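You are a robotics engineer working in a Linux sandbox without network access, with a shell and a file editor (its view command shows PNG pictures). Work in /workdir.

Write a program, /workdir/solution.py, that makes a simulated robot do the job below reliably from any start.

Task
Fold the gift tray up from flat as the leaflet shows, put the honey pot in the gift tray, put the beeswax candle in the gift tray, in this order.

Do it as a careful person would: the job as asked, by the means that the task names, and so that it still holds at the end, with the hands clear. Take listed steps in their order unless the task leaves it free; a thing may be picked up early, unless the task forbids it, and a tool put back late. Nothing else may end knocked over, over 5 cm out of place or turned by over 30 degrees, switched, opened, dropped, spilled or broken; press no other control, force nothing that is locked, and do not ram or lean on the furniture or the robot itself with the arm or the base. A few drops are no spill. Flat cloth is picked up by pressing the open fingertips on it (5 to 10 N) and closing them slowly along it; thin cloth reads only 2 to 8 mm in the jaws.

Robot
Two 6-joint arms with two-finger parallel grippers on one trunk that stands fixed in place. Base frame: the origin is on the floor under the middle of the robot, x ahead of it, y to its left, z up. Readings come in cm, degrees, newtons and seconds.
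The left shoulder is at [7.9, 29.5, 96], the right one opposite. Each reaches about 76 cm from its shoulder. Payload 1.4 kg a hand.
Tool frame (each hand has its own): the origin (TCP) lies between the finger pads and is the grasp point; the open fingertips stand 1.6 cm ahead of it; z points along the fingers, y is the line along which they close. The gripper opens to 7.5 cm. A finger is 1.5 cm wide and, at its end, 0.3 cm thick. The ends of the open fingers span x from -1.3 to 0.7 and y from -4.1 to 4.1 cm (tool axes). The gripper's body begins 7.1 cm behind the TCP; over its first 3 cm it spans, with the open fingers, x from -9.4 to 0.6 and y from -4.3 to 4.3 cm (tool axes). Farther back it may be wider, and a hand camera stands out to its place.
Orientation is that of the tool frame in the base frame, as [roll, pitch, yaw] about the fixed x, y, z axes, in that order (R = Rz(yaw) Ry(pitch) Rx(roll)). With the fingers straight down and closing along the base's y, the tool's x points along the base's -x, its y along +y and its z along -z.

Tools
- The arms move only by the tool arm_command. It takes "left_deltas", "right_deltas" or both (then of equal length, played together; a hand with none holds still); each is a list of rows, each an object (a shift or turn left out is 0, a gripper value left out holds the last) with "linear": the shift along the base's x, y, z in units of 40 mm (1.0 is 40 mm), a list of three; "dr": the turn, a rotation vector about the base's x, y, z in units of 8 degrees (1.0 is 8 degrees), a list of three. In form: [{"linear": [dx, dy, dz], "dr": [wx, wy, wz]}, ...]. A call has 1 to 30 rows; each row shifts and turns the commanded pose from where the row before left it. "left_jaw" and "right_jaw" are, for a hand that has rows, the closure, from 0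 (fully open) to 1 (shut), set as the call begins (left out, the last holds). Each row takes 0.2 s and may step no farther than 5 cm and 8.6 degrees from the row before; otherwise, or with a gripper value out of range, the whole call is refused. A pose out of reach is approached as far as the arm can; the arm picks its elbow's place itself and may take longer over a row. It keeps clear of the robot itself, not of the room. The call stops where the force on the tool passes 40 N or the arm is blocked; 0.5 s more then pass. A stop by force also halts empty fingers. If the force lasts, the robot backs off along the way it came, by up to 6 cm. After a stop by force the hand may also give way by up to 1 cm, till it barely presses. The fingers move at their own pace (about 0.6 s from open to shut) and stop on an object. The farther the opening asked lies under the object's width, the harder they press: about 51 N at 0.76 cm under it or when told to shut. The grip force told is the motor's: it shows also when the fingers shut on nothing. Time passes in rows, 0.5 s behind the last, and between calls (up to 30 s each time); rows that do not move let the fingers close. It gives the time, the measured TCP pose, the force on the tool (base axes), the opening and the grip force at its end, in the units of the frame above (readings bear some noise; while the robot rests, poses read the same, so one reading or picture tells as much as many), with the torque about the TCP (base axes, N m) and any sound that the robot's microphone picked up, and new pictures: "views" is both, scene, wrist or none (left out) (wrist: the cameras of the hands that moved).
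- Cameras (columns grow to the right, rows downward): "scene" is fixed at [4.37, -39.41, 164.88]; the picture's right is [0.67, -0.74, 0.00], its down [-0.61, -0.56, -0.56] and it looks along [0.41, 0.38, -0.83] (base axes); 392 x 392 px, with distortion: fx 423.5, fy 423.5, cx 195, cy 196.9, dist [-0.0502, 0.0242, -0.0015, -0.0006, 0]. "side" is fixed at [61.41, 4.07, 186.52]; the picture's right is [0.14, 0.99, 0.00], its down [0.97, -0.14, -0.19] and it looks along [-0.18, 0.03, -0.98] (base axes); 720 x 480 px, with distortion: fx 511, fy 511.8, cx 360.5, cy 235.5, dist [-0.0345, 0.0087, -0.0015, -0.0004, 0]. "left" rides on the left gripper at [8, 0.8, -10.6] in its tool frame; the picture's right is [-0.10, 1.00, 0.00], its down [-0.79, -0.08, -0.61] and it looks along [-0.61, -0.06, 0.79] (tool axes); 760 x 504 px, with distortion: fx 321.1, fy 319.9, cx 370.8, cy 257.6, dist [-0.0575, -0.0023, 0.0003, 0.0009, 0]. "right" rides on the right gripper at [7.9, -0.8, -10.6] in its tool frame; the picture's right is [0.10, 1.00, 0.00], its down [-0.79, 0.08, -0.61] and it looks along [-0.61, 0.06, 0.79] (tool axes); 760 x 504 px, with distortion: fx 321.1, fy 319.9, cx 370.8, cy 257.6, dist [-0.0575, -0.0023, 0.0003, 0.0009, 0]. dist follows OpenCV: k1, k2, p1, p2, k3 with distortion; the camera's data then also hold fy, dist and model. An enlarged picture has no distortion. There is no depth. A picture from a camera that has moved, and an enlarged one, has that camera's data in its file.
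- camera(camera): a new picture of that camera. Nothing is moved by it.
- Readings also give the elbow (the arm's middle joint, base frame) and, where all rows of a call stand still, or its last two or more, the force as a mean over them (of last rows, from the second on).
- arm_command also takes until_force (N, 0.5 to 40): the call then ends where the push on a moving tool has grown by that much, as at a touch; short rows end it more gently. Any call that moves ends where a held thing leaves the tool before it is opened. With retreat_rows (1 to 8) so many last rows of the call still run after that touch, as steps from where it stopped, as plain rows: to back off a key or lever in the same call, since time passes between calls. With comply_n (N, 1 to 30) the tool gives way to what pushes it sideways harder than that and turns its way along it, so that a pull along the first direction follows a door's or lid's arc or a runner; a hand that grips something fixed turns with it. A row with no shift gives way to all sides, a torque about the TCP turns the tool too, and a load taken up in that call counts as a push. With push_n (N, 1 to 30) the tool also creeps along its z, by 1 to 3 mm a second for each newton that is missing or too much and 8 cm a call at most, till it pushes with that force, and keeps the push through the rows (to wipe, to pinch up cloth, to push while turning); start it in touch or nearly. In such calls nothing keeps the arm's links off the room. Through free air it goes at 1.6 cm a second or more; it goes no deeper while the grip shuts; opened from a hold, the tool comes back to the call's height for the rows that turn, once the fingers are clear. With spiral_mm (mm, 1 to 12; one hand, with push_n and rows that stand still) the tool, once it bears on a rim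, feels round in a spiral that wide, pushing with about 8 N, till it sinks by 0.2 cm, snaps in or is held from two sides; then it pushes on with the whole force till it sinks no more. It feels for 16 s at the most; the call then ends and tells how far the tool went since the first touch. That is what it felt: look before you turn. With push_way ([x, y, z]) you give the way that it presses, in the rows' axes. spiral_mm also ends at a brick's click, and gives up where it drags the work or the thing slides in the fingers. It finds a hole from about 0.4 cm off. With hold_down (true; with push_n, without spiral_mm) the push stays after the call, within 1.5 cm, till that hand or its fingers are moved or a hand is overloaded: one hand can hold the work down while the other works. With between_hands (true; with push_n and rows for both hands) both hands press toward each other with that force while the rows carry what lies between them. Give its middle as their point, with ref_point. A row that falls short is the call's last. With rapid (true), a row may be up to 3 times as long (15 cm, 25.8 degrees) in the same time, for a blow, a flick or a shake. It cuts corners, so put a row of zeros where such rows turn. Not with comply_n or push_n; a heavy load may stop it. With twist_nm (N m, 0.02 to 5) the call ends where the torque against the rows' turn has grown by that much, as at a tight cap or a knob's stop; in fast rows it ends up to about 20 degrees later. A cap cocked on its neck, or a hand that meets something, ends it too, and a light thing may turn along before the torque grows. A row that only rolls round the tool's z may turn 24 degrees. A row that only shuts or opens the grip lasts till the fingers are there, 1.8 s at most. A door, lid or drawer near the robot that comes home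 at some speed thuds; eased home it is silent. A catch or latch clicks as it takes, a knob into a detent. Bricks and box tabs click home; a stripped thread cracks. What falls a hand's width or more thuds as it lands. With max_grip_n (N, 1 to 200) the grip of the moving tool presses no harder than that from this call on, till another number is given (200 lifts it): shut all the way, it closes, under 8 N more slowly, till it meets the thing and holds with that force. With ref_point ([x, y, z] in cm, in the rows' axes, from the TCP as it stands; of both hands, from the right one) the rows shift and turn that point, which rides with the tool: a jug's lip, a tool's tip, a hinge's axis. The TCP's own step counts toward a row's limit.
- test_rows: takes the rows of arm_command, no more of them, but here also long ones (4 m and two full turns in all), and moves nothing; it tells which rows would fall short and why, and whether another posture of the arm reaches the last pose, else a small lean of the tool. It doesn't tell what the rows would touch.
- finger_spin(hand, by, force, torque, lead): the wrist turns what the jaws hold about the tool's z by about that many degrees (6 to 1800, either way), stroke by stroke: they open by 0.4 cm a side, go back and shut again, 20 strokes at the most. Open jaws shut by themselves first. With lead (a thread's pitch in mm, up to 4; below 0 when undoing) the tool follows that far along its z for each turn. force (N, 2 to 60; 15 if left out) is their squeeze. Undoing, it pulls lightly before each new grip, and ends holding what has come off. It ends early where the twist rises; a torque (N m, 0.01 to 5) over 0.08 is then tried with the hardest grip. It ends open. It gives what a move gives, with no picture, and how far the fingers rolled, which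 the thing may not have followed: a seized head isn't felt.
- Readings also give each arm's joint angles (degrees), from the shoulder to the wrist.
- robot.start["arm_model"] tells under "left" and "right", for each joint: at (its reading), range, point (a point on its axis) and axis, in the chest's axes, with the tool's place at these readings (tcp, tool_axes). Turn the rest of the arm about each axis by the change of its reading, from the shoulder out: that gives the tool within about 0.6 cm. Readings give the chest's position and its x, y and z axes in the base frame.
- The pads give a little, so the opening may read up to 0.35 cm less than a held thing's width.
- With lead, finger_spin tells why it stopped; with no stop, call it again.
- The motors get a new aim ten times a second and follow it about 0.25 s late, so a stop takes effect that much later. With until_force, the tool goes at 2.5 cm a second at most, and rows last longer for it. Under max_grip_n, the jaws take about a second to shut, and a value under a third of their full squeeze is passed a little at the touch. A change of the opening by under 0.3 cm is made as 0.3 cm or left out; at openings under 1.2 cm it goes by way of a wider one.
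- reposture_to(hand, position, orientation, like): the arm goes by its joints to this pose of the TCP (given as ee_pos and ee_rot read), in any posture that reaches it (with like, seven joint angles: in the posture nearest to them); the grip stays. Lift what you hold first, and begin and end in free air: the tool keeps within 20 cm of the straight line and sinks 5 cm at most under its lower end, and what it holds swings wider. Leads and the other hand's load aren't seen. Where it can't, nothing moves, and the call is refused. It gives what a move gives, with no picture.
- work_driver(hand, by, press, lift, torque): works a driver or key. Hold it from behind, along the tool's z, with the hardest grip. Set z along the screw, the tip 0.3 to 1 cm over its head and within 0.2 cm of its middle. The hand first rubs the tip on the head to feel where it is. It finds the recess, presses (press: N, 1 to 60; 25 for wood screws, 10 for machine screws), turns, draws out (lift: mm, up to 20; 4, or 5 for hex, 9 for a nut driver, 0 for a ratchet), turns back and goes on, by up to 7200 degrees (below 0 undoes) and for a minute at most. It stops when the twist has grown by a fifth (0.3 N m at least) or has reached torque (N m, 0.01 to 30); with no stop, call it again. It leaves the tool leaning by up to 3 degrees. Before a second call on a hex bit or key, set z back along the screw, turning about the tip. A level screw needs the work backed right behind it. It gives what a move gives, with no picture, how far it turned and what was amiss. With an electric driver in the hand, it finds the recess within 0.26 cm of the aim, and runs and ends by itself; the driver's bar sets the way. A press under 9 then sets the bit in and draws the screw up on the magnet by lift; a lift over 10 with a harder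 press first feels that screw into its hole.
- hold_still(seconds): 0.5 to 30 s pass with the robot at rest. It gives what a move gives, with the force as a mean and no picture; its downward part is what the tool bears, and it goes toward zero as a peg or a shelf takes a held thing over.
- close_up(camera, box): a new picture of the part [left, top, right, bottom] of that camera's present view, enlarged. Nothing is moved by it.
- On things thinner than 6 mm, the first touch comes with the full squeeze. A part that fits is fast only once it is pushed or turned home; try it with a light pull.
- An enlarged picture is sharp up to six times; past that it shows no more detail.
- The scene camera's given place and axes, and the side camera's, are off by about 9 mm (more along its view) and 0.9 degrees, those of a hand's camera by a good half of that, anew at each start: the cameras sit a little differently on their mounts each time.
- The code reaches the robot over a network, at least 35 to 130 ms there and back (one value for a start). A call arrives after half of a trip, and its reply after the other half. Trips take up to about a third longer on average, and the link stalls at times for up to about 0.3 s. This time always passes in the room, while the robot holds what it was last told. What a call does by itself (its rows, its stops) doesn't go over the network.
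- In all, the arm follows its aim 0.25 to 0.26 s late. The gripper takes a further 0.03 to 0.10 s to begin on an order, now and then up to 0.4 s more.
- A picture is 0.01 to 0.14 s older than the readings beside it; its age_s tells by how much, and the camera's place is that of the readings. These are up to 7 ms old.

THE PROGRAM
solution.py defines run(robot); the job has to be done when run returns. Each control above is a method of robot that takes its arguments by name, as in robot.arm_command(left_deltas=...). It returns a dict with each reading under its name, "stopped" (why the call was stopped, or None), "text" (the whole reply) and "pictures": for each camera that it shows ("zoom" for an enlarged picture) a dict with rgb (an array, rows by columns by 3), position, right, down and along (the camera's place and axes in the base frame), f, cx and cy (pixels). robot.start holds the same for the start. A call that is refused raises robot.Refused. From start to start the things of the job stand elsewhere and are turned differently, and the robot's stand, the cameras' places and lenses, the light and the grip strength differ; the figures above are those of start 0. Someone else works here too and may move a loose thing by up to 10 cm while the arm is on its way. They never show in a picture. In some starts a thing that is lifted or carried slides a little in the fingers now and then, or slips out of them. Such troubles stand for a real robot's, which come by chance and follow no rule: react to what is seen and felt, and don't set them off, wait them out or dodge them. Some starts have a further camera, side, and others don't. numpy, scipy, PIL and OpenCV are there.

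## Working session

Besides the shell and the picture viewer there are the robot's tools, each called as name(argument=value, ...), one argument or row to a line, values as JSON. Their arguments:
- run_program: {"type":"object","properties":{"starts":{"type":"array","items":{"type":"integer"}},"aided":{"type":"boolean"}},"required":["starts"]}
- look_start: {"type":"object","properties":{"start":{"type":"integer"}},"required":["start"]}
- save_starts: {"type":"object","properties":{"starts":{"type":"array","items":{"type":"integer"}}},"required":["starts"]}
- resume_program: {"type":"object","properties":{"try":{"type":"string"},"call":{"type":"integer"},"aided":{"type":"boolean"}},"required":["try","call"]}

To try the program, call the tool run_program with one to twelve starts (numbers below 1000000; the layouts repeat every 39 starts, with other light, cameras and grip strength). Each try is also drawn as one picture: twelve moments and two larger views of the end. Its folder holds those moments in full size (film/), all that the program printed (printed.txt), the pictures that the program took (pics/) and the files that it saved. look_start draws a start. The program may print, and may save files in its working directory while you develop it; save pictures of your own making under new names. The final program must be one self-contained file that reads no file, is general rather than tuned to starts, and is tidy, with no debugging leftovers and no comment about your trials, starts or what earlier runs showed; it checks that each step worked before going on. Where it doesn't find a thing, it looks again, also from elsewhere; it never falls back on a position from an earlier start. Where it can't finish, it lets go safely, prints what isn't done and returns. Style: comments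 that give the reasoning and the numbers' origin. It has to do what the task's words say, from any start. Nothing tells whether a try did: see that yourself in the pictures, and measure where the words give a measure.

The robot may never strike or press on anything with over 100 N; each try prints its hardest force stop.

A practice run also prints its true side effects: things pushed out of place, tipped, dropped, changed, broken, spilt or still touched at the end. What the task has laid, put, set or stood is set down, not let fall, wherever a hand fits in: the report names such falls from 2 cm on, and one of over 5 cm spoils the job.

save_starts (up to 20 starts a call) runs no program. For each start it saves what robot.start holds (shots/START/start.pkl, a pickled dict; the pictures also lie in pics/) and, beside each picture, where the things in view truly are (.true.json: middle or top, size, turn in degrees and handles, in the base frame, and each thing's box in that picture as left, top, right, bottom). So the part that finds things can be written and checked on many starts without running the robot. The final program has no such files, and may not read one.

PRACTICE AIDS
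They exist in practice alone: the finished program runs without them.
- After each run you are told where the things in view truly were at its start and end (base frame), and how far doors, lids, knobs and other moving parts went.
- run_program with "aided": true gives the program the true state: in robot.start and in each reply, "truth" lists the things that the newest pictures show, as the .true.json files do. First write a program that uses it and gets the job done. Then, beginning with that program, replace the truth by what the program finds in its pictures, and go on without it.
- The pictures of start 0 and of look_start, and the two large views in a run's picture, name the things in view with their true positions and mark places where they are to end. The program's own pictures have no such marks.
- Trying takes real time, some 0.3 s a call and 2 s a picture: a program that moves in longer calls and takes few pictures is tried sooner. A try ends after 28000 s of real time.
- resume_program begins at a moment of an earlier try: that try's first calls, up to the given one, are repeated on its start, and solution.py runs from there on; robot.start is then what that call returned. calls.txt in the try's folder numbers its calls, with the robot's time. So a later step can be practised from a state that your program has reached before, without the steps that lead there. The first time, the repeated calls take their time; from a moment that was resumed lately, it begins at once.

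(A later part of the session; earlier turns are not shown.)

```bash
cd /workdir && cat src/d_see.py; cat dev/hook.py dev/truth.py dev/dry.py; cat last.sh show.sh
```

```text
# ---------------------------------------------------------------- seeing

class View:
    """One picture with its camera; the camera's pose may be corrected by a fit."""

    def __init__(self, picture):
        self.rgb = np.asarray(picture["rgb"])
        self.position = np.array(picture["position"], float)
        self.axes = np.array([picture["right"], picture["down"], picture["along"]], float)
        self.focal = np.array([picture["f"], picture.get("fy", picture["f"])], float)
        self.centre = np.array([picture["cx"], picture["cy"]], float)
        self.dist = picture.get("dist", [0.0] * 5)
        red, green, blue = cv2.split(cv2.GaussianBlur(self.rgb.astype(np.float32), (0, 0), 0.7))
        # Green against blue is 0.6 to 0.9 on the yellow card, lit or shaded, and under 0.35 on wood.
        self.yellow = (green - blue) / (green + blue + 16)
        dark = (np.maximum(red, green) < 62) & (self.yellow < 0.42)
        # Broad dark areas are the robot's hands; the card's dark cut edges are too thin to count.
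        self.hidden = cv2.dilate(cv2.morphologyEx(dark.astype(np.uint8), cv2.MORPH_OPEN, np.ones((9, 9))),
                                 np.ones((7, 7))).astype(np.float32)
        # +1 where the picture is yellow, -1 where it is not, 0 where a hand is in the way.
        self.vote = np.clip((self.yellow - 0.4) / 0.1, -1, 1) * (1 - self.hidden)

    def project(self, points):
        local = (np.asarray(points, float) - self.position) @ self.axes.T
        depth = np.maximum(local[..., 2], 1e-3)
        x, y = local[..., 0] / depth, local[..., 1] / depth
        k1, k2, p1, p2, k3 = self.dist
        r = np.minimum(x * x + y * y, 3.0)
        gain = 1 + k1 * r + k2 * r * r + k3 * r ** 3
        bent = np.stack([x * gain + 2 * p1 * x * y + p2 * (r + 2 * x * x),
                         y * gain + p1 * (r + 2 * y * y) + 2 * p2 * x * y], -1)
        return np.clip(bent * self.focal + self.centre, -1e4, 1e4)

    def ground(self, pixel, height):
        """Where the ray through a pixel meets a level plane."""
        lens = np.array([[self.focal[0], 0, self.centre[0]], [0, self.focal[1], self.centre[1]], [0, 0, 1]])
        ray = np.r_[cv2.undistortPoints(np.array([[pixel]], float), lens, np.array(self.dist))[0, 0], 1] @ self.axes
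        return self.position + ray * (height - self.position[2]) / min(ray[2], -1e-3)

    def sample(self, image, pixels, outside=0.0):
        pixels = pixels.astype(np.float32)
        return cv2.remap(image, pixels[..., 0], pixels[..., 1], cv2.INTER_LINEAR,
                         borderMode=cv2.BORDER_CONSTANT, borderValue=outside)


def face_edges(tray, eye):
    """Edge points on the faces that are turned to the eye, and their outward directions."""
    rotations, shifts = tray.frames()
    rotation = rotations[EDGE_PANEL]
    points = np.einsum("nij,nj->ni", rotation, EDGE_PLACE) + shifts[EDGE_PANEL]
    normal = rotation[:, :, 2]
    side = np.sign(np.einsum("ni,ni->n", eye - points, normal))
    return points + normal * side[:, None] * CARD / 2, np.einsum("nij,nj->ni", rotation, EDGE_OUT)


def covered(tray, eye, points, own=None):
    """Whether a panel (other than each point's own) lies between the eye and the points."""
    hit = np.zeros(len(points), bool)
    for k, (rotation, shift, panel) in enumerate(zip(*tray.frames(), PANELS.values())):
        a, b = (eye - shift) @ rotation, (points - shift) @ rotation
        t = a[2] / np.where(abs(a[2] - b[:, 2]) < 1e-9, 1e-9, a[2] - b[:, 2])
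        cross = a[:2] + t[:, None] * (b[:, :2] - a[:2])
        outline = np.array(panel[3])
        edge = np.roll(outline, -1, 0) - outline
        offset = cross[:, None] - outline
        area = edge[:, 0] * offset[..., 1] - edge[:, 1] * offset[..., 0]
        inside = (area >= 0).all(1) | (area <= 0).all(1)
        hit |= inside & (t > 0) & (t < 1) & (True if own is None else own != k)
    return hit


def match_edges(view, tray, reach):
    """Looks across each visible model edge, up to reach pixels, for where the yellow ends.

    Returns which points were looked at, which were found, where, and the direction looked along.
    """
    points, outward = face_edges(tray, view.position)
    pixels = view.project(points)
    across = view.project(points + 0.05 * outward) - pixels
    along = view.project(points + 0.05 * np.cross(tray.frames()[0][EDGE_PANEL][:, :, 2], outward)) - pixels
    normal = along[:, ::-1] * [1, -1] / (np.linalg.norm(along, axis=1, keepdims=True) + 1e-9)
    spread = np.einsum("ni,ni->n", normal, across)
    normal *= np.sign(spread)[:, None]
    # A face seen nearly edge-on (under 2.5 px per cm) shows too little yellow. An edge with more
    # card behind it shows only where its brown cut face is turned to the camera.
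    to_eye = view.position - points
    to_eye /= np.linalg.norm(to_eye, axis=1, keepdims=True)
    behind = covered(tray, view.position, view.position + 3 * (points + 0.3 * outward - view.position), EDGE_PANEL)
    usable = (abs(spread) > 0.125) & ~covered(tray, view.position, points - 0.15 * outward, EDGE_PANEL)
    usable &= ~behind | (np.einsum("ni,ni->n", outward, to_eye) > 0.3) | (EDGE_PANEL == 0)
    usable &= view.sample(view.hidden, pixels[None], 1.0)[0] < 0.5
    steps = np.arange(-reach - 3, reach + 4)
    line = pixels[:, None] + steps[None, :, None] * normal[:, None]
    profile = view.sample(view.yellow, line)
    inner = (profile[:, :-6] + profile[:, 1:-5] + profile[:, 2:-4]) / 3
    drop = inner - (profile[:, 4:-2] + profile[:, 5:-1]) / 2
    drop[(inner < 0.45) | (view.sample(view.hidden, line, 1.0)[:, 3:-3] > 0.5)] = 0
    weight = np.minimum(drop, 0.35) * np.exp(-0.5 * (steps[3:-3] / reach) ** 2) + 0.1 * drop
    peak = (drop >= np.roll(drop, 1, 1)) & (drop >= np.roll(drop, -1, 1))
    peak[:, [0, -1]] = False
    best = np.argmax(weight * peak, 1)
    rows = np.arange(len(best))
    found = usable & peak[rows, best] & (drop[rows, best] > 0.17)
    before, here, after = (drop[rows, np.clip(best + k, 0, 2 * reach)] for k in (-1, 0, 1))
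    fine = np.clip(0.5 * (before - after) / np.minimum(before - 2 * here + after, -1e-6), -0.5, 0.5)
    return usable, found, pixels + (best - reach + fine)[:, None] * normal, normal


def search(views, tray, span, step, yaw_span, yaw_step):
    """The tray shifted and turned on a grid to where its outline best parts yellow from the rest."""
    probes = []
    for view in views:
        points, outward = (a[EDGE_PANEL > 0][::3] for a in face_edges(tray, view.position))
        outside = points + max(0.6, step / 2) * outward
        outside = outside[~covered(tray, view.position, view.position + 3 * (outside - view.position))]
        inside = points - max(0.6, step / 2) * outward
        probes.append((np.r_[inside, outside] - tray.middle, np.r_[np.ones(len(inside)), -np.ones(len(outside))]))
    steps = step * np.arange(-round(span / step), round(span / step) + 1)
    shifts = np.array([[x, y, 0] for x in steps for y in steps])
    yaws = yaw_step * np.arange(-round(yaw_span / yaw_step), round(yaw_span / yaw_step) + 1)
    score = np.array([sum(view.sample(view.vote, view.project((tray.middle + shifts)[:, None]
                                                               + points @ turn(yaw * UP).T)) @ signs
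                          for view, (points, signs) in zip(views, probes)) for yaw in yaws])
    # Among equal scores the nearest place wins.
    score = score - 0.3 * length(shifts) / step - 0.3 * abs(yaws)[:, None] / yaw_step
    yaw, shift = np.unravel_index(score.argmax(), score.shape)
    return tray.copy().move(yaws[yaw] * UP, tray.middle, shifts[shift])


def find_fingertips(views, guesses):
    """The two open fingertips: the top of what stays dark in all of one hand's pictures, near each guess."""
    bright = cv2.GaussianBlur(np.max([view.rgb.max(2) for view in views], 0).astype(np.float32), (0, 0), 0.6)
    tips = []
    for left, top in guesses.astype(int) - 45:
        patch = cv2.resize(bright[top:top + 130, left:left + 90], None, fx=3, fy=3)
        dark = cv2.morphologyEx((patch < np.percentile(patch, [8, 70]).mean()).astype(np.uint8),
                                cv2.MORPH_OPEN, np.ones((7, 7)))
        labels = ndimage.label(dark)[0]
        rows, columns = np.nonzero(labels == np.bincount(labels[-1], minlength=2)[1:].argmax() + 1)
        if len(rows) == 0 or rows.min() == 0:
            return None
        tips.append([left + (columns[rows < rows.min() + 6].mean() - 1) / 3, top + (rows.min() - 1) / 3])
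    return np.array(tips)


def find_table_edge(views, y):
    """x of the table's front edge at y: the longest straight step from dark to the table's pale wood."""
    xs, ys = np.arange(5, 50, 0.1), np.arange(-30, 30, 0.5)
    best = (0.0, None)
    for slope in np.arange(-0.06, 0.061, 0.01):
        grid = np.stack(np.broadcast_arrays(xs[:, None] + slope * ys, y + ys, TABLE), -1)
        support = np.zeros(len(xs) - 6)
        for view in views:
            pixels = view.project(grid)
            blue = view.sample(view.rgb[..., 2].astype(np.float32), pixels, np.nan)
            yellow = view.sample(view.yellow, pixels) > 0.55
            wood = np.percentile(view.rgb[..., 2], 80)
            step = np.clip((blue[6:] - blue[:-6]) / wood, 0, 0.6) * (blue[6:] > 0.5 * wood)
            support += np.nansum(step * ~yellow[:-6], 1)
        support = ndimage.gaussian_filter1d(support, 2.0)
        best = max(best, (support.max(), xs[3 + support.argmax()]), key=lambda pair: pair[0])
    # A full step of 0.6 along 12 cm is the least that counts.
    return best[1] if best[0] > 0.6 * 24 else None


# Radius against height of the two things, as measured in pictures.
SHAPES = {"honey pot": np.array([[2.55, 0.1], [2.6, 4.9], [2.55, 6.5]]),
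          "beeswax candle": np.array([[2.2, 0.1], [2.3, 1.0], [2.15, 2.0], [1.8, 3.0], [1.25, 4.0], [0.5, 4.7]])}


def outline_score(view, shape, feet, offset, tray=None):
    """For each foot point, how much more deeply coloured it is just inside the thing's outline than outside."""
    red, green, blue = cv2.split(view.rgb.astype(np.float32))
    colour = np.clip(((red - blue) / (red + blue + 16) - 0.3) / 0.3, 0, 1)
    usable = 1 - view.hidden
    for corners in tray.outlines() if tray else []:
        if ((corners - view.position) @ view.axes[2]).min() > 1:
            hull = cv2.convexHull(view.project(corners).astype(np.int32))
            cv2.polylines(cv2.fillConvexPoly(usable, hull, 0), [hull], True, 0, 9)
    ray = feet + 3 * UP - view.position
    level = np.cross(ray, UP)
    rising = np.cross(level, ray)
    around = np.arange(0, 360, 12)[:, None, None]
    normal = cos(around) * level / length(level)[:, None] + sin(around) * rising / length(rising)[:, None]
    flat = length(normal[..., :2])[..., None] + 1e-6
    radius, height = shape[(flat * shape[:, 0] + normal[..., 2:] * shape[:, 1]).argmax(-1)].transpose(2, 0, 1)
    rim = feet + radius[..., None] * normal * [1, 1, 0] / flat + height[..., None] * UP
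    inside, outside = view.project(rim - offset * normal), view.project(rim + offset * normal)
    seen = view.sample(usable, inside) * view.sample(usable, outside)
    return (seen * (view.sample(colour, inside) - view.sample(colour, outside))).mean(0)


def orangeness(view, foot):
    """How far the reddest part of what stands there leans to red: honey is above 0.22, wax and card below."""
    points = foot + np.mgrid[-1.5:1.6:0.5, -1.5:1.6:0.5, 0.5:4.6:0.5].reshape(3, -1).T
    red, green, blue = view.sample(view.rgb.astype(np.float32), view.project(points)[None])[0].T
    deep = (red - blue) / (red + blue + 16) > 0.5
    return np.percentile(((red - green) / (red + green + 1))[deep], 85) if deep.sum() > 60 else np.nan


def find_thing(name, sights, low, high):
    """The foot of a thing that stands between two corners on the table, from (view, tray) pairs, or None."""
    shape = SHAPES[name]
    feet = np.mgrid[low[0]:high[0], low[1]:high[1], TABLE:TABLE + 1].reshape(3, -1).T
    scores = np.array([outline_score(view, shape, feet, 0.8, tray) for view, tray in sights])
    # The leaflet's yellow drawings stand off the table, so no two views agree on a place for them.
    total = scores.sum(0)
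    for _ in range(6):
        best = total.argmax()
        if scores[:, best].max() > 0.35:
            clear = [view for (view, _), score in zip(sights, scores[:, best]) if score > 0.7 * scores[:, best].max()]
            hues = [hue for hue in (orangeness(view, feet[best]) for view in clear) if not np.isnan(hue)]
            if hues and (np.median(hues) > 0.22) == (name == "honey pot"):
                near = feet[best] + np.mgrid[-1.5:1.55:0.1, -1.5:1.55:0.1, 0:1].reshape(3, -1).T
                return near[sum(outline_score(view, shape, near, 0.25, tray) for view, tray in sights).argmax()]
        total[length(feet - feet[best]) < 6] = -1
    return None


class Tracker:
    """A Kalman filter over both arms' calibration and the tray, fed with the card's edges in hand pictures.

    The hands truly lie some degrees and millimetres from their readings. Constant joint offsets,
    a shift of the arm and the camera's seat explain that to about 1 mm and 0.4 degrees.
    """

    ARM_SPREAD = np.r_[[0.5] * 3, [0.4] * 3, [1.0, 1.0, 1.0, 1.5, 1.5, 2.0], [0.7] * 3]
    # The corner of each open finger that its camera sees as the tip, in tool axes from the TCP.
    FINGERTIPS = np.array([[0.72, -3.92, 1.55], [0.72, 3.92, 1.55]])

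    def __init__(self, arms):
        self.arms = arms
        self.tray = Tray(np.r_[42.0, 0.0, TABLE, np.zeros(3 + len(HINGES))])
        self.spread = np.diag(np.r_[self.ARM_SPREAD, self.ARM_SPREAD, np.full(len(self.tray.state), 0.2)] ** 2)
        self.doubt(10, 30)

    def reset(self, index, spread):
        self.spread[index, :] = self.spread[:, index] = 0
        self.spread[index, index] = spread ** 2

    def doubt(self, shift, yaw, lean=0.0, folds=None):
        """Says how far off the tray's state may be now that it was handled; without lean it lies on the table."""
        for k, spread in enumerate([shift, shift, shift if lean else 0.03, lean + 0.15, lean + 0.15, yaw]):
            self.reset(30 + k, spread)
        for hinge, spread in (folds or {}).items():
            self.reset(36 + HINGES.index(hinge), spread)

    def deviation(self, hinge):
        return np.sqrt(np.diag(self.spread)[36 + HINGES.index(hinge)])

    def part(self, arm):
        return slice(0, 15) if arm is self.arms[0] else slice(15, 30)

    def store(self, state, spread):
        for arm in self.arms:
            arm.error = state[self.part(arm)].copy()
        self.tray.state[:] = state[30:48]
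        self.spread = spread[:48, :48].copy()

    def seat_camera(self, arm, views):
        """Finds how the camera sits on its hand from where it sees the open fingertips."""
        view, state = views[0], np.r_[self.arms[0].error, self.arms[1].error, self.tray.state]

        def tips(x):
            arm.place_camera(view, Pose(TIP, np.eye(3)), x[self.part(arm)])
            return view.project(self.FINGERTIPS).ravel()

        joints, guess = arm.joints_in(view), tips(state)
        slope = np.array([tips(state + step) - guess for step in 0.01 * np.eye(48)]).T / 0.01
        arm.place_camera(view, arm.true_pose(joints, np.zeros(15)), np.zeros(15))
        seen = find_fingertips(views, guess.reshape(2, 2))
        if seen is None:
            return False
        miss = seen.ravel() - guess
        weight = np.linalg.inv(slope @ self.spread @ slope.T + 1.5 ** 2 * np.eye(4))
        if miss @ weight @ miss > 25:
            return False
        gain = self.spread @ slope.T @ weight
        self.store(state + gain @ miss, self.spread - gain @ slope @ self.spread)
        return True

    def fit(self, arm, view, joints, span=1.5, yaw_span=6.0, loaded=False):
        """Corrects the state from one picture and the camera's pose in it; False if the tray doesn't fit."""
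        # The last six numbers are this one picture's unexplained hand pose, which grows under load.
        wobble = np.repeat([0.4, 1.2] if loaded else [0.12, 0.4], 3)
        prior = np.r_[self.arms[0].error, self.arms[1].error, self.tray.state, np.zeros(6)]
        spread = np.diag(np.r_[np.zeros(48), wobble ** 2])
        spread[:48, :48] = self.spread
        precision = np.linalg.inv(spread)

        def model(x):
            hand = arm.true_pose(joints, x[self.part(arm)])
            arm.place_camera(view, hand.turned(x[51:], hand.point).moved(x[48:51]), x[self.part(arm)])
            return Tray(x[30:48])

        def misses(x):
            points = face_edges(model(x), eye)[0][found]
            return np.einsum("ni,ni->n", view.project(points) - pixels[found], normals[found])

        state = prior.copy()
        tray = model(state)
        if span > 3:
            tray = search([view], tray, span, 1.5, yaw_span, 5.0)
        state[30:48] = search([view], tray, min(span, 2.0), 0.5, min(yaw_span, 6.0), 2.0).state
        free = np.r_[np.arange(48)[self.part(arm)], 30:54]
        for reach in (16, 16, 10, 6, 4):
            usable, found, pixels, normals = match_edges(view, model(state), reach)
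            eye = view.position
            if found.sum() < 25:
                break
            miss, slope = misses(state), np.zeros((found.sum(), len(state)))
            slope[:, free] = np.array([misses(state + step) - miss for step in 0.01 * np.eye(54)[free]]).T / 0.01
            start, left = state, miss
            for _ in range(4):
                weighted = slope.T / (reach / 3) ** 2 / (1 + (4 * left / reach) ** 2)
                spread = np.linalg.inv(precision + weighted @ slope)
                state = prior + spread @ weighted @ (slope @ (start - prior) - miss)
                left = miss + slope @ (state - start)
        usable, found, pixels, normals = match_edges(view, model(state), 3)
        self.quality = usable.sum(), found.sum(), (state - prior) @ precision @ (state - prior)
        if found.sum() < max(25, 0.55 * usable.sum()) or self.quality[2] > 70:
            model(prior)
            return False
        self.store(state, spread)
        return True

# ======== development hook
import pickle,time,traceback,base64,zlib
from PIL import Image
OUT=open('out.txt','w'); LOG=[]
def say(*a): print(*a,file=OUT,flush=True)
class Proxy:
    def __init__(s,robot): s._r=robot; s.start=robot.start; s.Refused=robot.Refused; s.n=N0; s.truth=robot.start.get('truth'); s.clock=robot.start.get('clock',0); s.log('start',{},robot.start)
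    def log(s,name,kw,r):
        d={k:v for k,v in r.items() if k!='pictures'}
        d['cams']={c:{a:b for a,b in p.items() if a!='rgb'} for c,p in r.get('pictures',{}).items()}
        for c,p in r.get('pictures',{}).items(): Image.fromarray(p['rgb']).save(f'p{s.n:03d}_{c}.png',compress_level=1)
        d['call']=name; d['kw']=kw; d['n']=s.n; s.last=r
        if r.get('pictures') and 'truth' in r: s.truth=r['truth']
        s.clock=r.get('clock',s.clock); LOG.append(d)
        with open('log.pkl','ab') as f: pickle.dump(d,f)
    def __getattr__(s,name):
        def f(**kw):
            try: r=getattr(s._r,name)(**kw)
            except s.Refused as e: say('REFUSED',name,e); raise
            s.n+=1; s.log(name,kw,r)
            if name=='test_rows' and 'short' in r['text']: say('   test',r['text'][:8],r['text'][r['text'].find('('):][:90])
            x=[f'{k}={v}' for k,v in r.items() if ('reach' in k or 'sound' in k or k=='stopped') and v]
            if x: say('   !!',s.n,x)
            return r
        return f
def st(t):
    f=lambda k:'/'.join('%d'%round(t[h]) if t[h]==t[h] else '?' for h in HINGES if h[0] in k)
    s=t.state; return (f'({s[0]:.1f},{s[1]:.1f},{s[2]-74:.1f}) l{np.round(s[3])+0:.0f},{np.round(s[4])+0:.0f} y{s[5]:.1f} W{f("wall")} E{f("ear")} O{f(("outer","top","inner"))}').replace(' E0/0/0/0','').replace(' O0/0/0/0/0/0','').replace(' l0,0','').replace(' W0/0','')
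def install(job):
    P=job.robot; fit0=Tracker.fit; move0=Mover.move; choose0=Mover.choose
    def fit(self,arm,view,joints,*a,**k):
        pre=pickle.dumps(([x.__dict__ for x in self.arms],self.tray.state,self.spread,arm.name,joints,a,k,{x:y for x,y in view.__dict__.items() if np.size(y)<20}))
        ok=fit0(self,arm,view,joints,*a,**k); fit.n+=1
        open(f'f{fit.n:03d}.pkl','wb').write(pre); Image.fromarray(view.rgb).save(f'f{fit.n:03d}.png',compress_level=1)
        Image.fromarray(draw(view,self.tray)).save(f'o{fit.n:03d}.jpg',quality=85)
        T=st(true_tray(P.truth,self.tray)) if P.truth else ''
        say(f'{P.n} fit{fit.n}',arm.name[0],'ok' if ok else 'BAD','%d/%d m%.0f'%(self.quality[1],self.quality[0],self.quality[2]),st(self.tray),*(['| T',T] if T!=fit.T else [])); fit.T=T
        return ok
    fit.n=0; fit.T=''; Tracker.fit=fit
    def move(self,paths,*a,**k):
        try: return move0(self,paths,*a,**k)
        finally:
            who=traceback.extract_stack(limit=4); who=[w for w in who[:-1] if w.name not in('go','grip','travel')][-1]
            for arm in {**paths,**(k.get('gaps') or {})}:
                e=inverse(arm.side,*arm.sent)[0]-arm.measured
                say(f'{P.n} t{P.clock:.0f} {who.name}:{who.lineno}',arm.name[0],','.join('%.1f'%x for x in arm.aim.point-[0,0,74]),'off',','.join('%.1f'%x for x in arm.pose.point-arm.aim.point),'%.0f°'%length(turn_vector(arm.pose.axes@arm.aim.axes.T)),'gap',arm.gap,*(['F',np.round(arm.force)] if arm.force.any() else []))
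                with open('lag.pkl','ab') as f: pickle.dump((arm.name,arm.planned,arm.way,e,arm.force,k.get('pace',1),k.get('rest',0),who.name,who.lineno),f)
    Mover.move=move
    def choose(self,options,what,*a,**k):
        options=list(options); r=choose0(self,options,what,*a,**k); sc=[o[0] for o in options if o[1] is r[0]]
        say('   choose',what,len(options),'best %.1f took %.1f'%(max(o[0] for o in options),sc[0]),[x for x in r[1:] if isinstance(x,(tuple,int,float))],*[f'{arm.name[0]} cam{angle_of(*p[-1].axes[:2,0]):.0f} tilt{np.degrees(np.arccos(-p[-1].axes[2,2])):.0f} way{angle_of(*p[-1].axes[:2,2]):.0f}' for arm,p in r[0].items()]); return r
    Mover.choose=choose
def checkpoint(job,k):
    d={a:b for a,b in job.__dict__.items() if a!='robot'}
    open(f'state{k}.pkl','wb').write(pickle.dumps((job.robot.n,flat(d)))); say(f'=== step {k} call {job.robot.n} t{job.robot.clock:.0f}')
def flat(d):
    T=d['tracker']; r={k:v for k,v in d.items() if k not in('arms','tracker','tray')}
    return dict(rest=r,arms=[a.__dict__ for a in d['arms']],tray=T.tray.state,spread=T.spread)
def run(robot):
    P=Proxy(robot)
    if STATE:
        s=pickle.loads(zlib.decompress(base64.b64decode(STATE)))[1]; job=Job.__new__(Job); job.robot=P; job.arms=[Arm.__new__(Arm) for _ in range(2)]
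        for a,d in zip(job.arms,s['arms']): a.__dict__.update(d)
        job.tracker=Tracker(job.arms); job.tray=job.tracker.tray; job.tray.state[:]=s['tray']; job.tracker.spread=s['spread']; job.__dict__.update(s['rest'])
    else: job=Job(P)
    install(job)
    try:
        steps=job.steps()
        for k,step in list(enumerate(steps))[K0:K1]:
            checkpoint(job,k); step()
            if k==0: say('edge',job.edge,job.things,[a.error for a in job.arms])
        checkpoint(job,k+1); print('reached the end of step',k)
    except Exception as e:
        say(traceback.format_exc()); print('FAILED in step',k,e)
np.set_printoptions(precision=2,suppress=True,linewidth=220)
TN={('wall',-1):'front wall',('wall',1):'back wall'}
for e,en in((-1,'left'),(1,'right')):
    for s,sn in((-1,'front'),(1,'back')): TN['ear',e,s]=f'{en} {sn} ear'
    TN['outer',e]=f'{en} outer wall'; TN['top',e]=f'{en} wall top'; TN['inner',e]=f'{en} inner wall'
def true_tray(truth,like=None):
    """truth as a Tray; with like, in that tray's sense of u (nan where unseen)"""
    T={t['name'].replace('gift tray ',''):t for t in truth}
    g=T.get('gift tray',{'centre':[np.nan]*3,'yaw':np.nan,'tilt':np.nan})
    tr=Tray(np.r_[g['centre'][:2],g['centre'][2]-0.1,g['tilt'],0,g['yaw'],np.full(12,np.nan)]); f=1
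    if like is not None:
        votes=[]
        for h,n in TN.items():
            if n in T and h[0] in('wall','outer'):
                l=like.local(np.array(T[n]['pivot'])); votes.append(np.sign(l[1 if h[0]=='wall' else 0])*h[1])
        if (abs(wrap(g['yaw']-like.yaw))>90 if 'gift tray' in T else sum(votes)<0): f=-1; tr.state[5]=wrap(tr.yaw+180)
    for h,n in TN.items():
        if n in T: tr[(h[0],)+tuple(f*x for x in h[1:])]=T[n]['now']
    return tr
def draw(view,tray,reach=3):
    im=view.rgb.copy(); us,fo,px,nm=match_edges(view,tray,reach)
    P=view.project(face_edges(tray,view.position)[0])
    for p,u,f in zip(P,us,fo):
        if u: cv2.circle(im,(int(round(p[0])),int(round(p[1]))),1,(0,255,0) if f else (255,0,0),-1)
    return im
# dry run of the planning on all layouts: the tray does what the program expects
exec(open('/workdir/dev/tfit.py').read())
import traceback
LAY=np.load('/workdir/layouts.npy')
class Dry(Job):
    def __init__(s,k,verbose):
        class R: start=pickle.load(open(f'/workdir/shots/{k}/start.pkl','rb'))
        Job.__init__(s,R); s.k=k; s.log=[]; s.verbose=verbose; s.rows=0
        _,edge,dx,y,yaw,px,py,cx,cy,*_=LAY[k]; s.edge=edge
        s.tray.state[[0,1,5]]=edge+dx,y,wrap(yaw,180)
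        s.things={'honey pot':np.array([edge+px,py,74]),'beeswax candle':np.array([edge+cx,cy,74])}
        rng=np.random.default_rng(k+SEED)
        for a in s.arms: a.error[6:12]=rng.normal(size=6)*[1,1,1,1.5,1.5,2]*0.8
        s.park(*s.arms)
    def call(s,control,**kw):
        for a in s.arms:
            a.measured=a.planned.copy()
            if a.name+'_jaw' in kw: a.gap=max(0.2,7.5*(1-kw[a.name+'_jaw']))
        s.rows+=max([len(v) for k,v in kw.items() if 'deltas' in k]+[0])+2.5+5*kw.get('seconds',0)
        return {'stopped':None}
    def look(s,*a,**k): s.looks=getattr(s,'looks',0)+len(a); return []
    def allowed(s,paths): return True
    def choose(s,options,what,*a,**k):
        options=list(options); t=time.time()
        r=Job.choose(s,options,what,*a,**k); best=max(o[0] for o in options)
        s.log.append('%s %.1f'%(what.split()[0],best))
        if s.verbose: print('   ',what,len(options),'%.1f'%best,[x for x in r[1:] if isinstance(x,(tuple,int,float))],*[f'{arm.name[0]} {p[-1].point} cam{angle_of(*p[-1].axes[:2,0]):.0f} tilt{np.degrees(np.arccos(-p[-1].axes[2,2])):.0f} way{angle_of(*p[-1].axes[:2,2]):.0f}' for arm,p in r[0].items()])
        return r
SEED=0
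if __name__=='__main__':
    k1=int(sys.argv[1]); ks=[int(x) for x in sys.argv[2:]] or range(39)
    for k in ks:
        t=time.time(); j=Dry(k,len(ks)<3)
        try:
            for step in j.steps()[1:k1]: step()
            r='ok'
        except Failed as e:
            r='FAILED '+str(e)
            if len(ks)<3: traceback.print_exc()
        print(k,'e%.0f'%j.edge,r,'|',', '.join(j.log),'| %.0fs cpu %.0fs'%(j.rows*0.2,time.time()-t),flush=True)
#!/bin/bash
ls -d /workdir/runs/* | sort -t/ -k4 -n | tail -${1:-1}
#!/bin/bash
# show.sh n [filter-out regex]: the out.txt of the last n runs from a step on
for d in $(/workdir/last.sh ${1:-1}); do echo "## $d"; sed -n "/=== step ${2:-0} /,\$p" $d/out.txt | grep -v -E "${3:-survey:}" | grep -v -E '^\s+(~|\^|File "solution.py", line [0-9]+, in (run|move)$)' | cut -c1-${4:-190}; done
```

View /workdir/start0/pics/000_side.png

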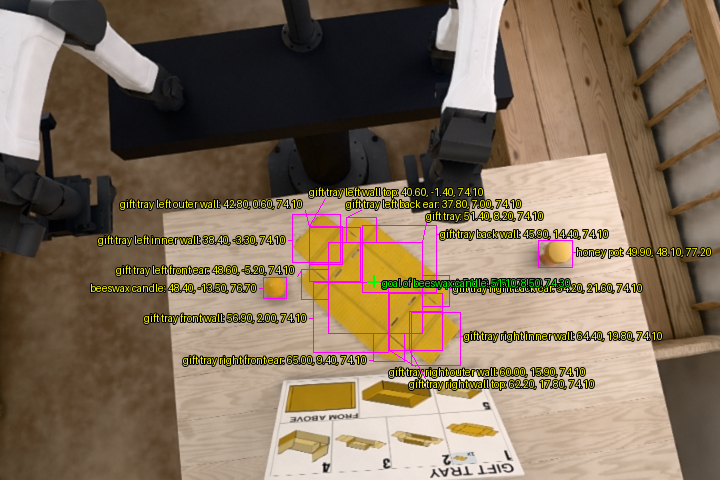

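```bash
cd /workdir && cat runs/026_start3/printed.txt | head -30; tail -42 runs/026_start3/out.txt | cut -c1-170; python3 - <<'E'
import json
t=json.load(open('shots/3/pics/000_scene.true.json')) if False else None
import glob
f=glob.glob('shots/3/**/*.true.json',recursive=True)[0]
d=json.load(open(f))
for x in (d if isinstance(d,list) else d.get('things',d)):
    print({k:v for k,v in x.items() if k not in('box',)})
E
```

```text
60 8 held 52.3 52.7 rest 28.7 28.7
90 8 held 85.0 85.2 rest 48.7 48.7
90 20 held 86.3 86.6 rest 50.0 50.0
110 0.5 held 106.9 107.0 rest 58.2 58.2
110 8 held 106.7 106.9 rest 62.4 62.4
122 8 held 119.5 119.6 rest 70.5 70.5
122 25 held 119.3 119.6 rest 70.5 70.5
30 8 held 58.0 58.0 rest 57.8 57.8
122 8 held 119.6 119.7 rest 70.5 70.5
FAILED in step 2 done
121 fit16 l ok 96/114 m1 (34.6,-1.4,0.0) y2.9 W62/1 E0/3/1/-4 O1/0/1/-2/2/2
122 t186 seize:1068 l 35.8,6.5,4.3 off -0.6,0.5,-0.5 2° gap 6.03
123 t188 seize:1069 l 35.8,6.5,4.3 off -0.4,0.0,-0.2 0° gap 0.2
124 t191 swing:1045 l 36.0,1.9,4.1 off -0.1,-0.6,0.4 2° gap 0.2
128 t203 swing:1045 l 35.9,5.7,4.6 off -0.2,0.3,0.0 1° gap 0.2
129 t205 crease:1326 l 35.9,5.7,4.6 off -0.2,0.2,0.1 0° gap 6.03
134 fit17 r ok 134/178 m1 (34.9,-1.1,-0.0) y3.0 W70/1 E0/2/1/-4 O1/0/1/-3/2/2 | T (34.3,-1.6,0.0) y2.0 W70/1 E0/0/1/1 O0/0/0/1/0/0
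134 fit18 l ok 94/115 m0 (34.9,-1.1,0.0) y3.1 W70/1 E0/2/1/-4 O1/-1/1/-3/2/2
135 t212 seize:1068 l 35.6,6.2,4.5 off -0.7,0.6,-0.6 2° gap 6.03
136 t214 seize:1069 l 35.6,6.2,4.5 off -0.4,0.1,-0.1 0° gap 0.2
137 t216 swing:1045 l 35.8,2.2,4.1 off -0.1,-0.7,0.3 2° gap 0.2
141 t245 swing:1045 l 35.6,6.0,4.6 off -0.3,0.4,0.0 1° gap 0.2
142 t247 crease:1326 l 35.6,6.0,4.6 off -0.3,0.2,-0.0 0° gap 5.96
147 fit19 r ok 142/181 m1 (35.1,-0.8,0.0) y3.3 W71/1 E0/2/1/-4 O1/-1/1/-3/2/2 | T (34.6,-1.2,0.0) y3.0 W70/1 E0/0/1/1 O1/0/0/0/0/0
147 fit20 l ok 94/108 m1 (35.2,-0.8,0.0) y3.3 W71/1 E0/2/1/-4 O1/-1/1/-3/2/2
148 t254 seize:1068 l 35.2,6.4,4.5 off -0.6,0.5,-0.5 2° gap 5.96
149 t256 seize:1069 l 35.2,6.4,4.5 off -0.3,0.1,-0.2 0° gap 0.2
150 t258 swing:1045 l 35.1,8.9,2.5 off -0.2,0.3,-0.2 1° gap 0.2
154 t269 swing:1045 l 35.1,7.8,3.7 off -0.3,0.0,0.0 0° gap 0.2
155 t270 crease:1326 l 35.1,7.8,3.7 off -0.2,0.1,0.0 0° gap 6.03
160 fit21 r ok 151/180 m1 (35.3,-0.3,0.0) y3.8 W58/1 E0/2/1/-4 O1/-1/1/-2/2/2 | T (34.8,-0.7,0.0) y3.0 W58/1 E0/0/1/1
160 fit22 l ok 126/158 m1 (35.3,-0.3,0.0) y3.8 W58/1 E1/2/1/-4 O1/-1/1/-2/2/2
161 t277 seize:1068 l 35.0,7.6,3.9 off 0.1,-0.4,0.3 2° gap 6.03
162 t279 seize:1069 l 35.0,7.6,3.9 off -0.1,0.0,0.1 0° gap 0.2
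163 t283 swing:1045 l 35.3,3.0,3.9 off 0.1,-0.6,0.5 2° gap 0.2
167 t294 swing:1045 l 35.1,6.6,4.4 off -0.0,0.2,0.4 1° gap 0.2
168 t296 crease:1326 l 35.1,6.6,4.4 off -0.2,0.1,0.4 0° gap 6.03
173 fit23 r ok 145/168 m1 (35.4,-0.3,0.0) y3.7 W71/1 E1/2/1/-3 O1/-1/1/-2/2/3 | T (34.8,-0.7,0.1) y3.0 W70/1 E0/0/1/1 O1/0/0/0/0/0
173 fit24 l ok 96/118 m0 (35.4,-0.3,0.0) y3.7 W71/2 E1/2/1/-3 O1/-1/1/-2/2/3
174 t303 seize:1068 l 34.9,6.8,4.7 off -0.6,0.4,-0.4 1° gap 6.03
175 t305 seize:1069 l 34.9,6.8,4.7 off -0.5,0.1,-0.2 1° gap 0.2
Traceback (most recent call last):
  File "solution.py", line 1316, in run
    checkpoint(job,k); step()
                       ~~~~^^
  File "solution.py", line 1130, in first_wall
    self.crease(hand, wall, hold, WALL_ANGLE, 3.5)
    ~~~~~~~~~~~^^^^^^^^^^^^^^^^^^^^^^^^^^^^^^^^^^^
  File "solution.py", line 1329, in crease
    raise Failed('done')
<run_path>.Failed: done

{'name': 'gift tray', 'centre': [39.7, -2.0, 74.1], 'size': [17.6, 11.3, 0.3], 'yaw': 68.0, 'tilt': 0, 'foot_top_z': [74.0, 74.3]}
{'name': 'honey pot', 'centre': [46.1, 36.5, 77.2], 'size': [5.2, 5.2, 6.5], 'yaw': -99.0, 'tilt': 0, 'foot_top_z': [74.0, 80.5]}
{'name': 'gift tray inside', 'top': [39.3, -1.9, 74.3], 'size': [13.2, 8.6], 'yaw': 68.0}
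{'name': 'beeswax candle', 'centre': [44.3, -27.4, 76.7], 'size': [4.6, 4.6, 5.4], 'yaw': -88.0, 'tilt': 0, 'foot_top_z': [74.0, 79.4]}
{'name': 'gift tray right back ear', 'centre': [36.1, 11.2, 74.1], 'handles': [[37.2, 12.9, 74.1]], 'moves': 'turns', 'axis': [0.93, -0.37, 0.0], 'pivot': [35.0, 9.0, 74.1], 'now': -0.0, 'shut_open': [90.0, 0.0]}
{'name': 'gift tray back wall', 'centre': [32.0, 1.0, 74.1], 'moves': 'turns', 'axis': [0.37, 0.93, 0.0], 'pivot': [34.4, 0.1, 74.1], 'now': -0.0, 'shut_open': [90.0, 0.0]}
{'name': 'gift tray right outer wall', 'centre': [43.9, 8.7, 74.1], 'moves': 'turns', 'axis': [0.93, -0.37, 0.0], 'pivot': [42.9, 6.2, 74.1], 'now': 0.0, 'shut_open': [90.0, 0.0]}
{'name': 'gift tray right wall top', 'centre': [45.0, 11.4, 74.1], 'moves': 'turns', 'axis': [0.93, -0.37, 0.0], 'pivot': [44.9, 11.1, 74.1], 'now': -0.0, 'shut_open': [90.0, 0.0]}
{'name': 'gift tray right inner wall', 'centre': [46.1, 14.2, 74.1], 'handles': [[46.8, 15.9, 74.1]], 'moves': 'turns', 'axis': [0.93, -0.37, 0.0], 'pivot': [45.2, 11.7, 74.1], 'now': -0.0, 'shut_open': [90.0, 0.0]}
{'name': 'gift tray right front ear', 'centre': [51.3, 5.1, 74.1], 'handles': [[51.7, 7.1, 74.1]], 'moves': 'turns', 'axis': [0.93, -0.37, 0.0], 'pivot': [50.6, 2.8, 74.1], 'now': -0.0, 'shut_open': [90.0, 0.0]}
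{'name': 'gift tray left back ear', 'centre': [28.0, -9.2, 74.1], 'handles': [[27.7, -11.2, 74.1]], 'moves': 'turns', 'axis': [-0.93, 0.37, 0.0], 'pivot': [28.8, -6.8, 74.1], 'now': 0.0, 'shut_open': [90.0, 0.0]}
{'name': 'gift tray front wall', 'centre': [47.4, -5.1, 74.1], 'moves': 'turns', 'axis': [-0.37, -0.93, 0.0], 'pivot': [44.9, -4.1, 74.1], 'now': -0.0, 'shut_open': [90.0, 0.0]}
{'name': 'gift tray left outer wall', 'centre': [35.4, -12.7, 74.1], 'moves': 'turns', 'axis': [-0.93, 0.37, 0.0], 'pivot': [36.4, -10.2, 74.1], 'now': 0.0, 'shut_open': [90.0, 0.0]}
{'name': 'gift tray left wall top', 'centre': [34.3, -15.5, 74.1], 'moves': 'turns', 'axis': [-0.93, 0.37, 0.0], 'pivot': [34.5, -15.2, 74.1], 'now': -0.0, 'shut_open': [90.0, 0.0]}
{'name': 'gift tray left front ear', 'centre': [43.2, -15.2, 74.1], 'handles': [[42.1, -16.9, 74.1]], 'moves': 'turns', 'axis': [-0.93, 0.37, 0.0], 'pivot': [44.3, -13.0, 74.1], 'now': -0.0, 'shut_open': [90.0, 0.0]}
{'name': 'gift tray left inner wall', 'centre': [33.2, -18.2, 74.1], 'handles': [[32.6, -19.9, 74.1]], 'moves': 'turns', 'axis': [-0.93, 0.37, 0.0], 'pivot': [34.2, -15.8, 74.1], 'now': -0.0, 'shut_open': [90.0, 0.0]}
```

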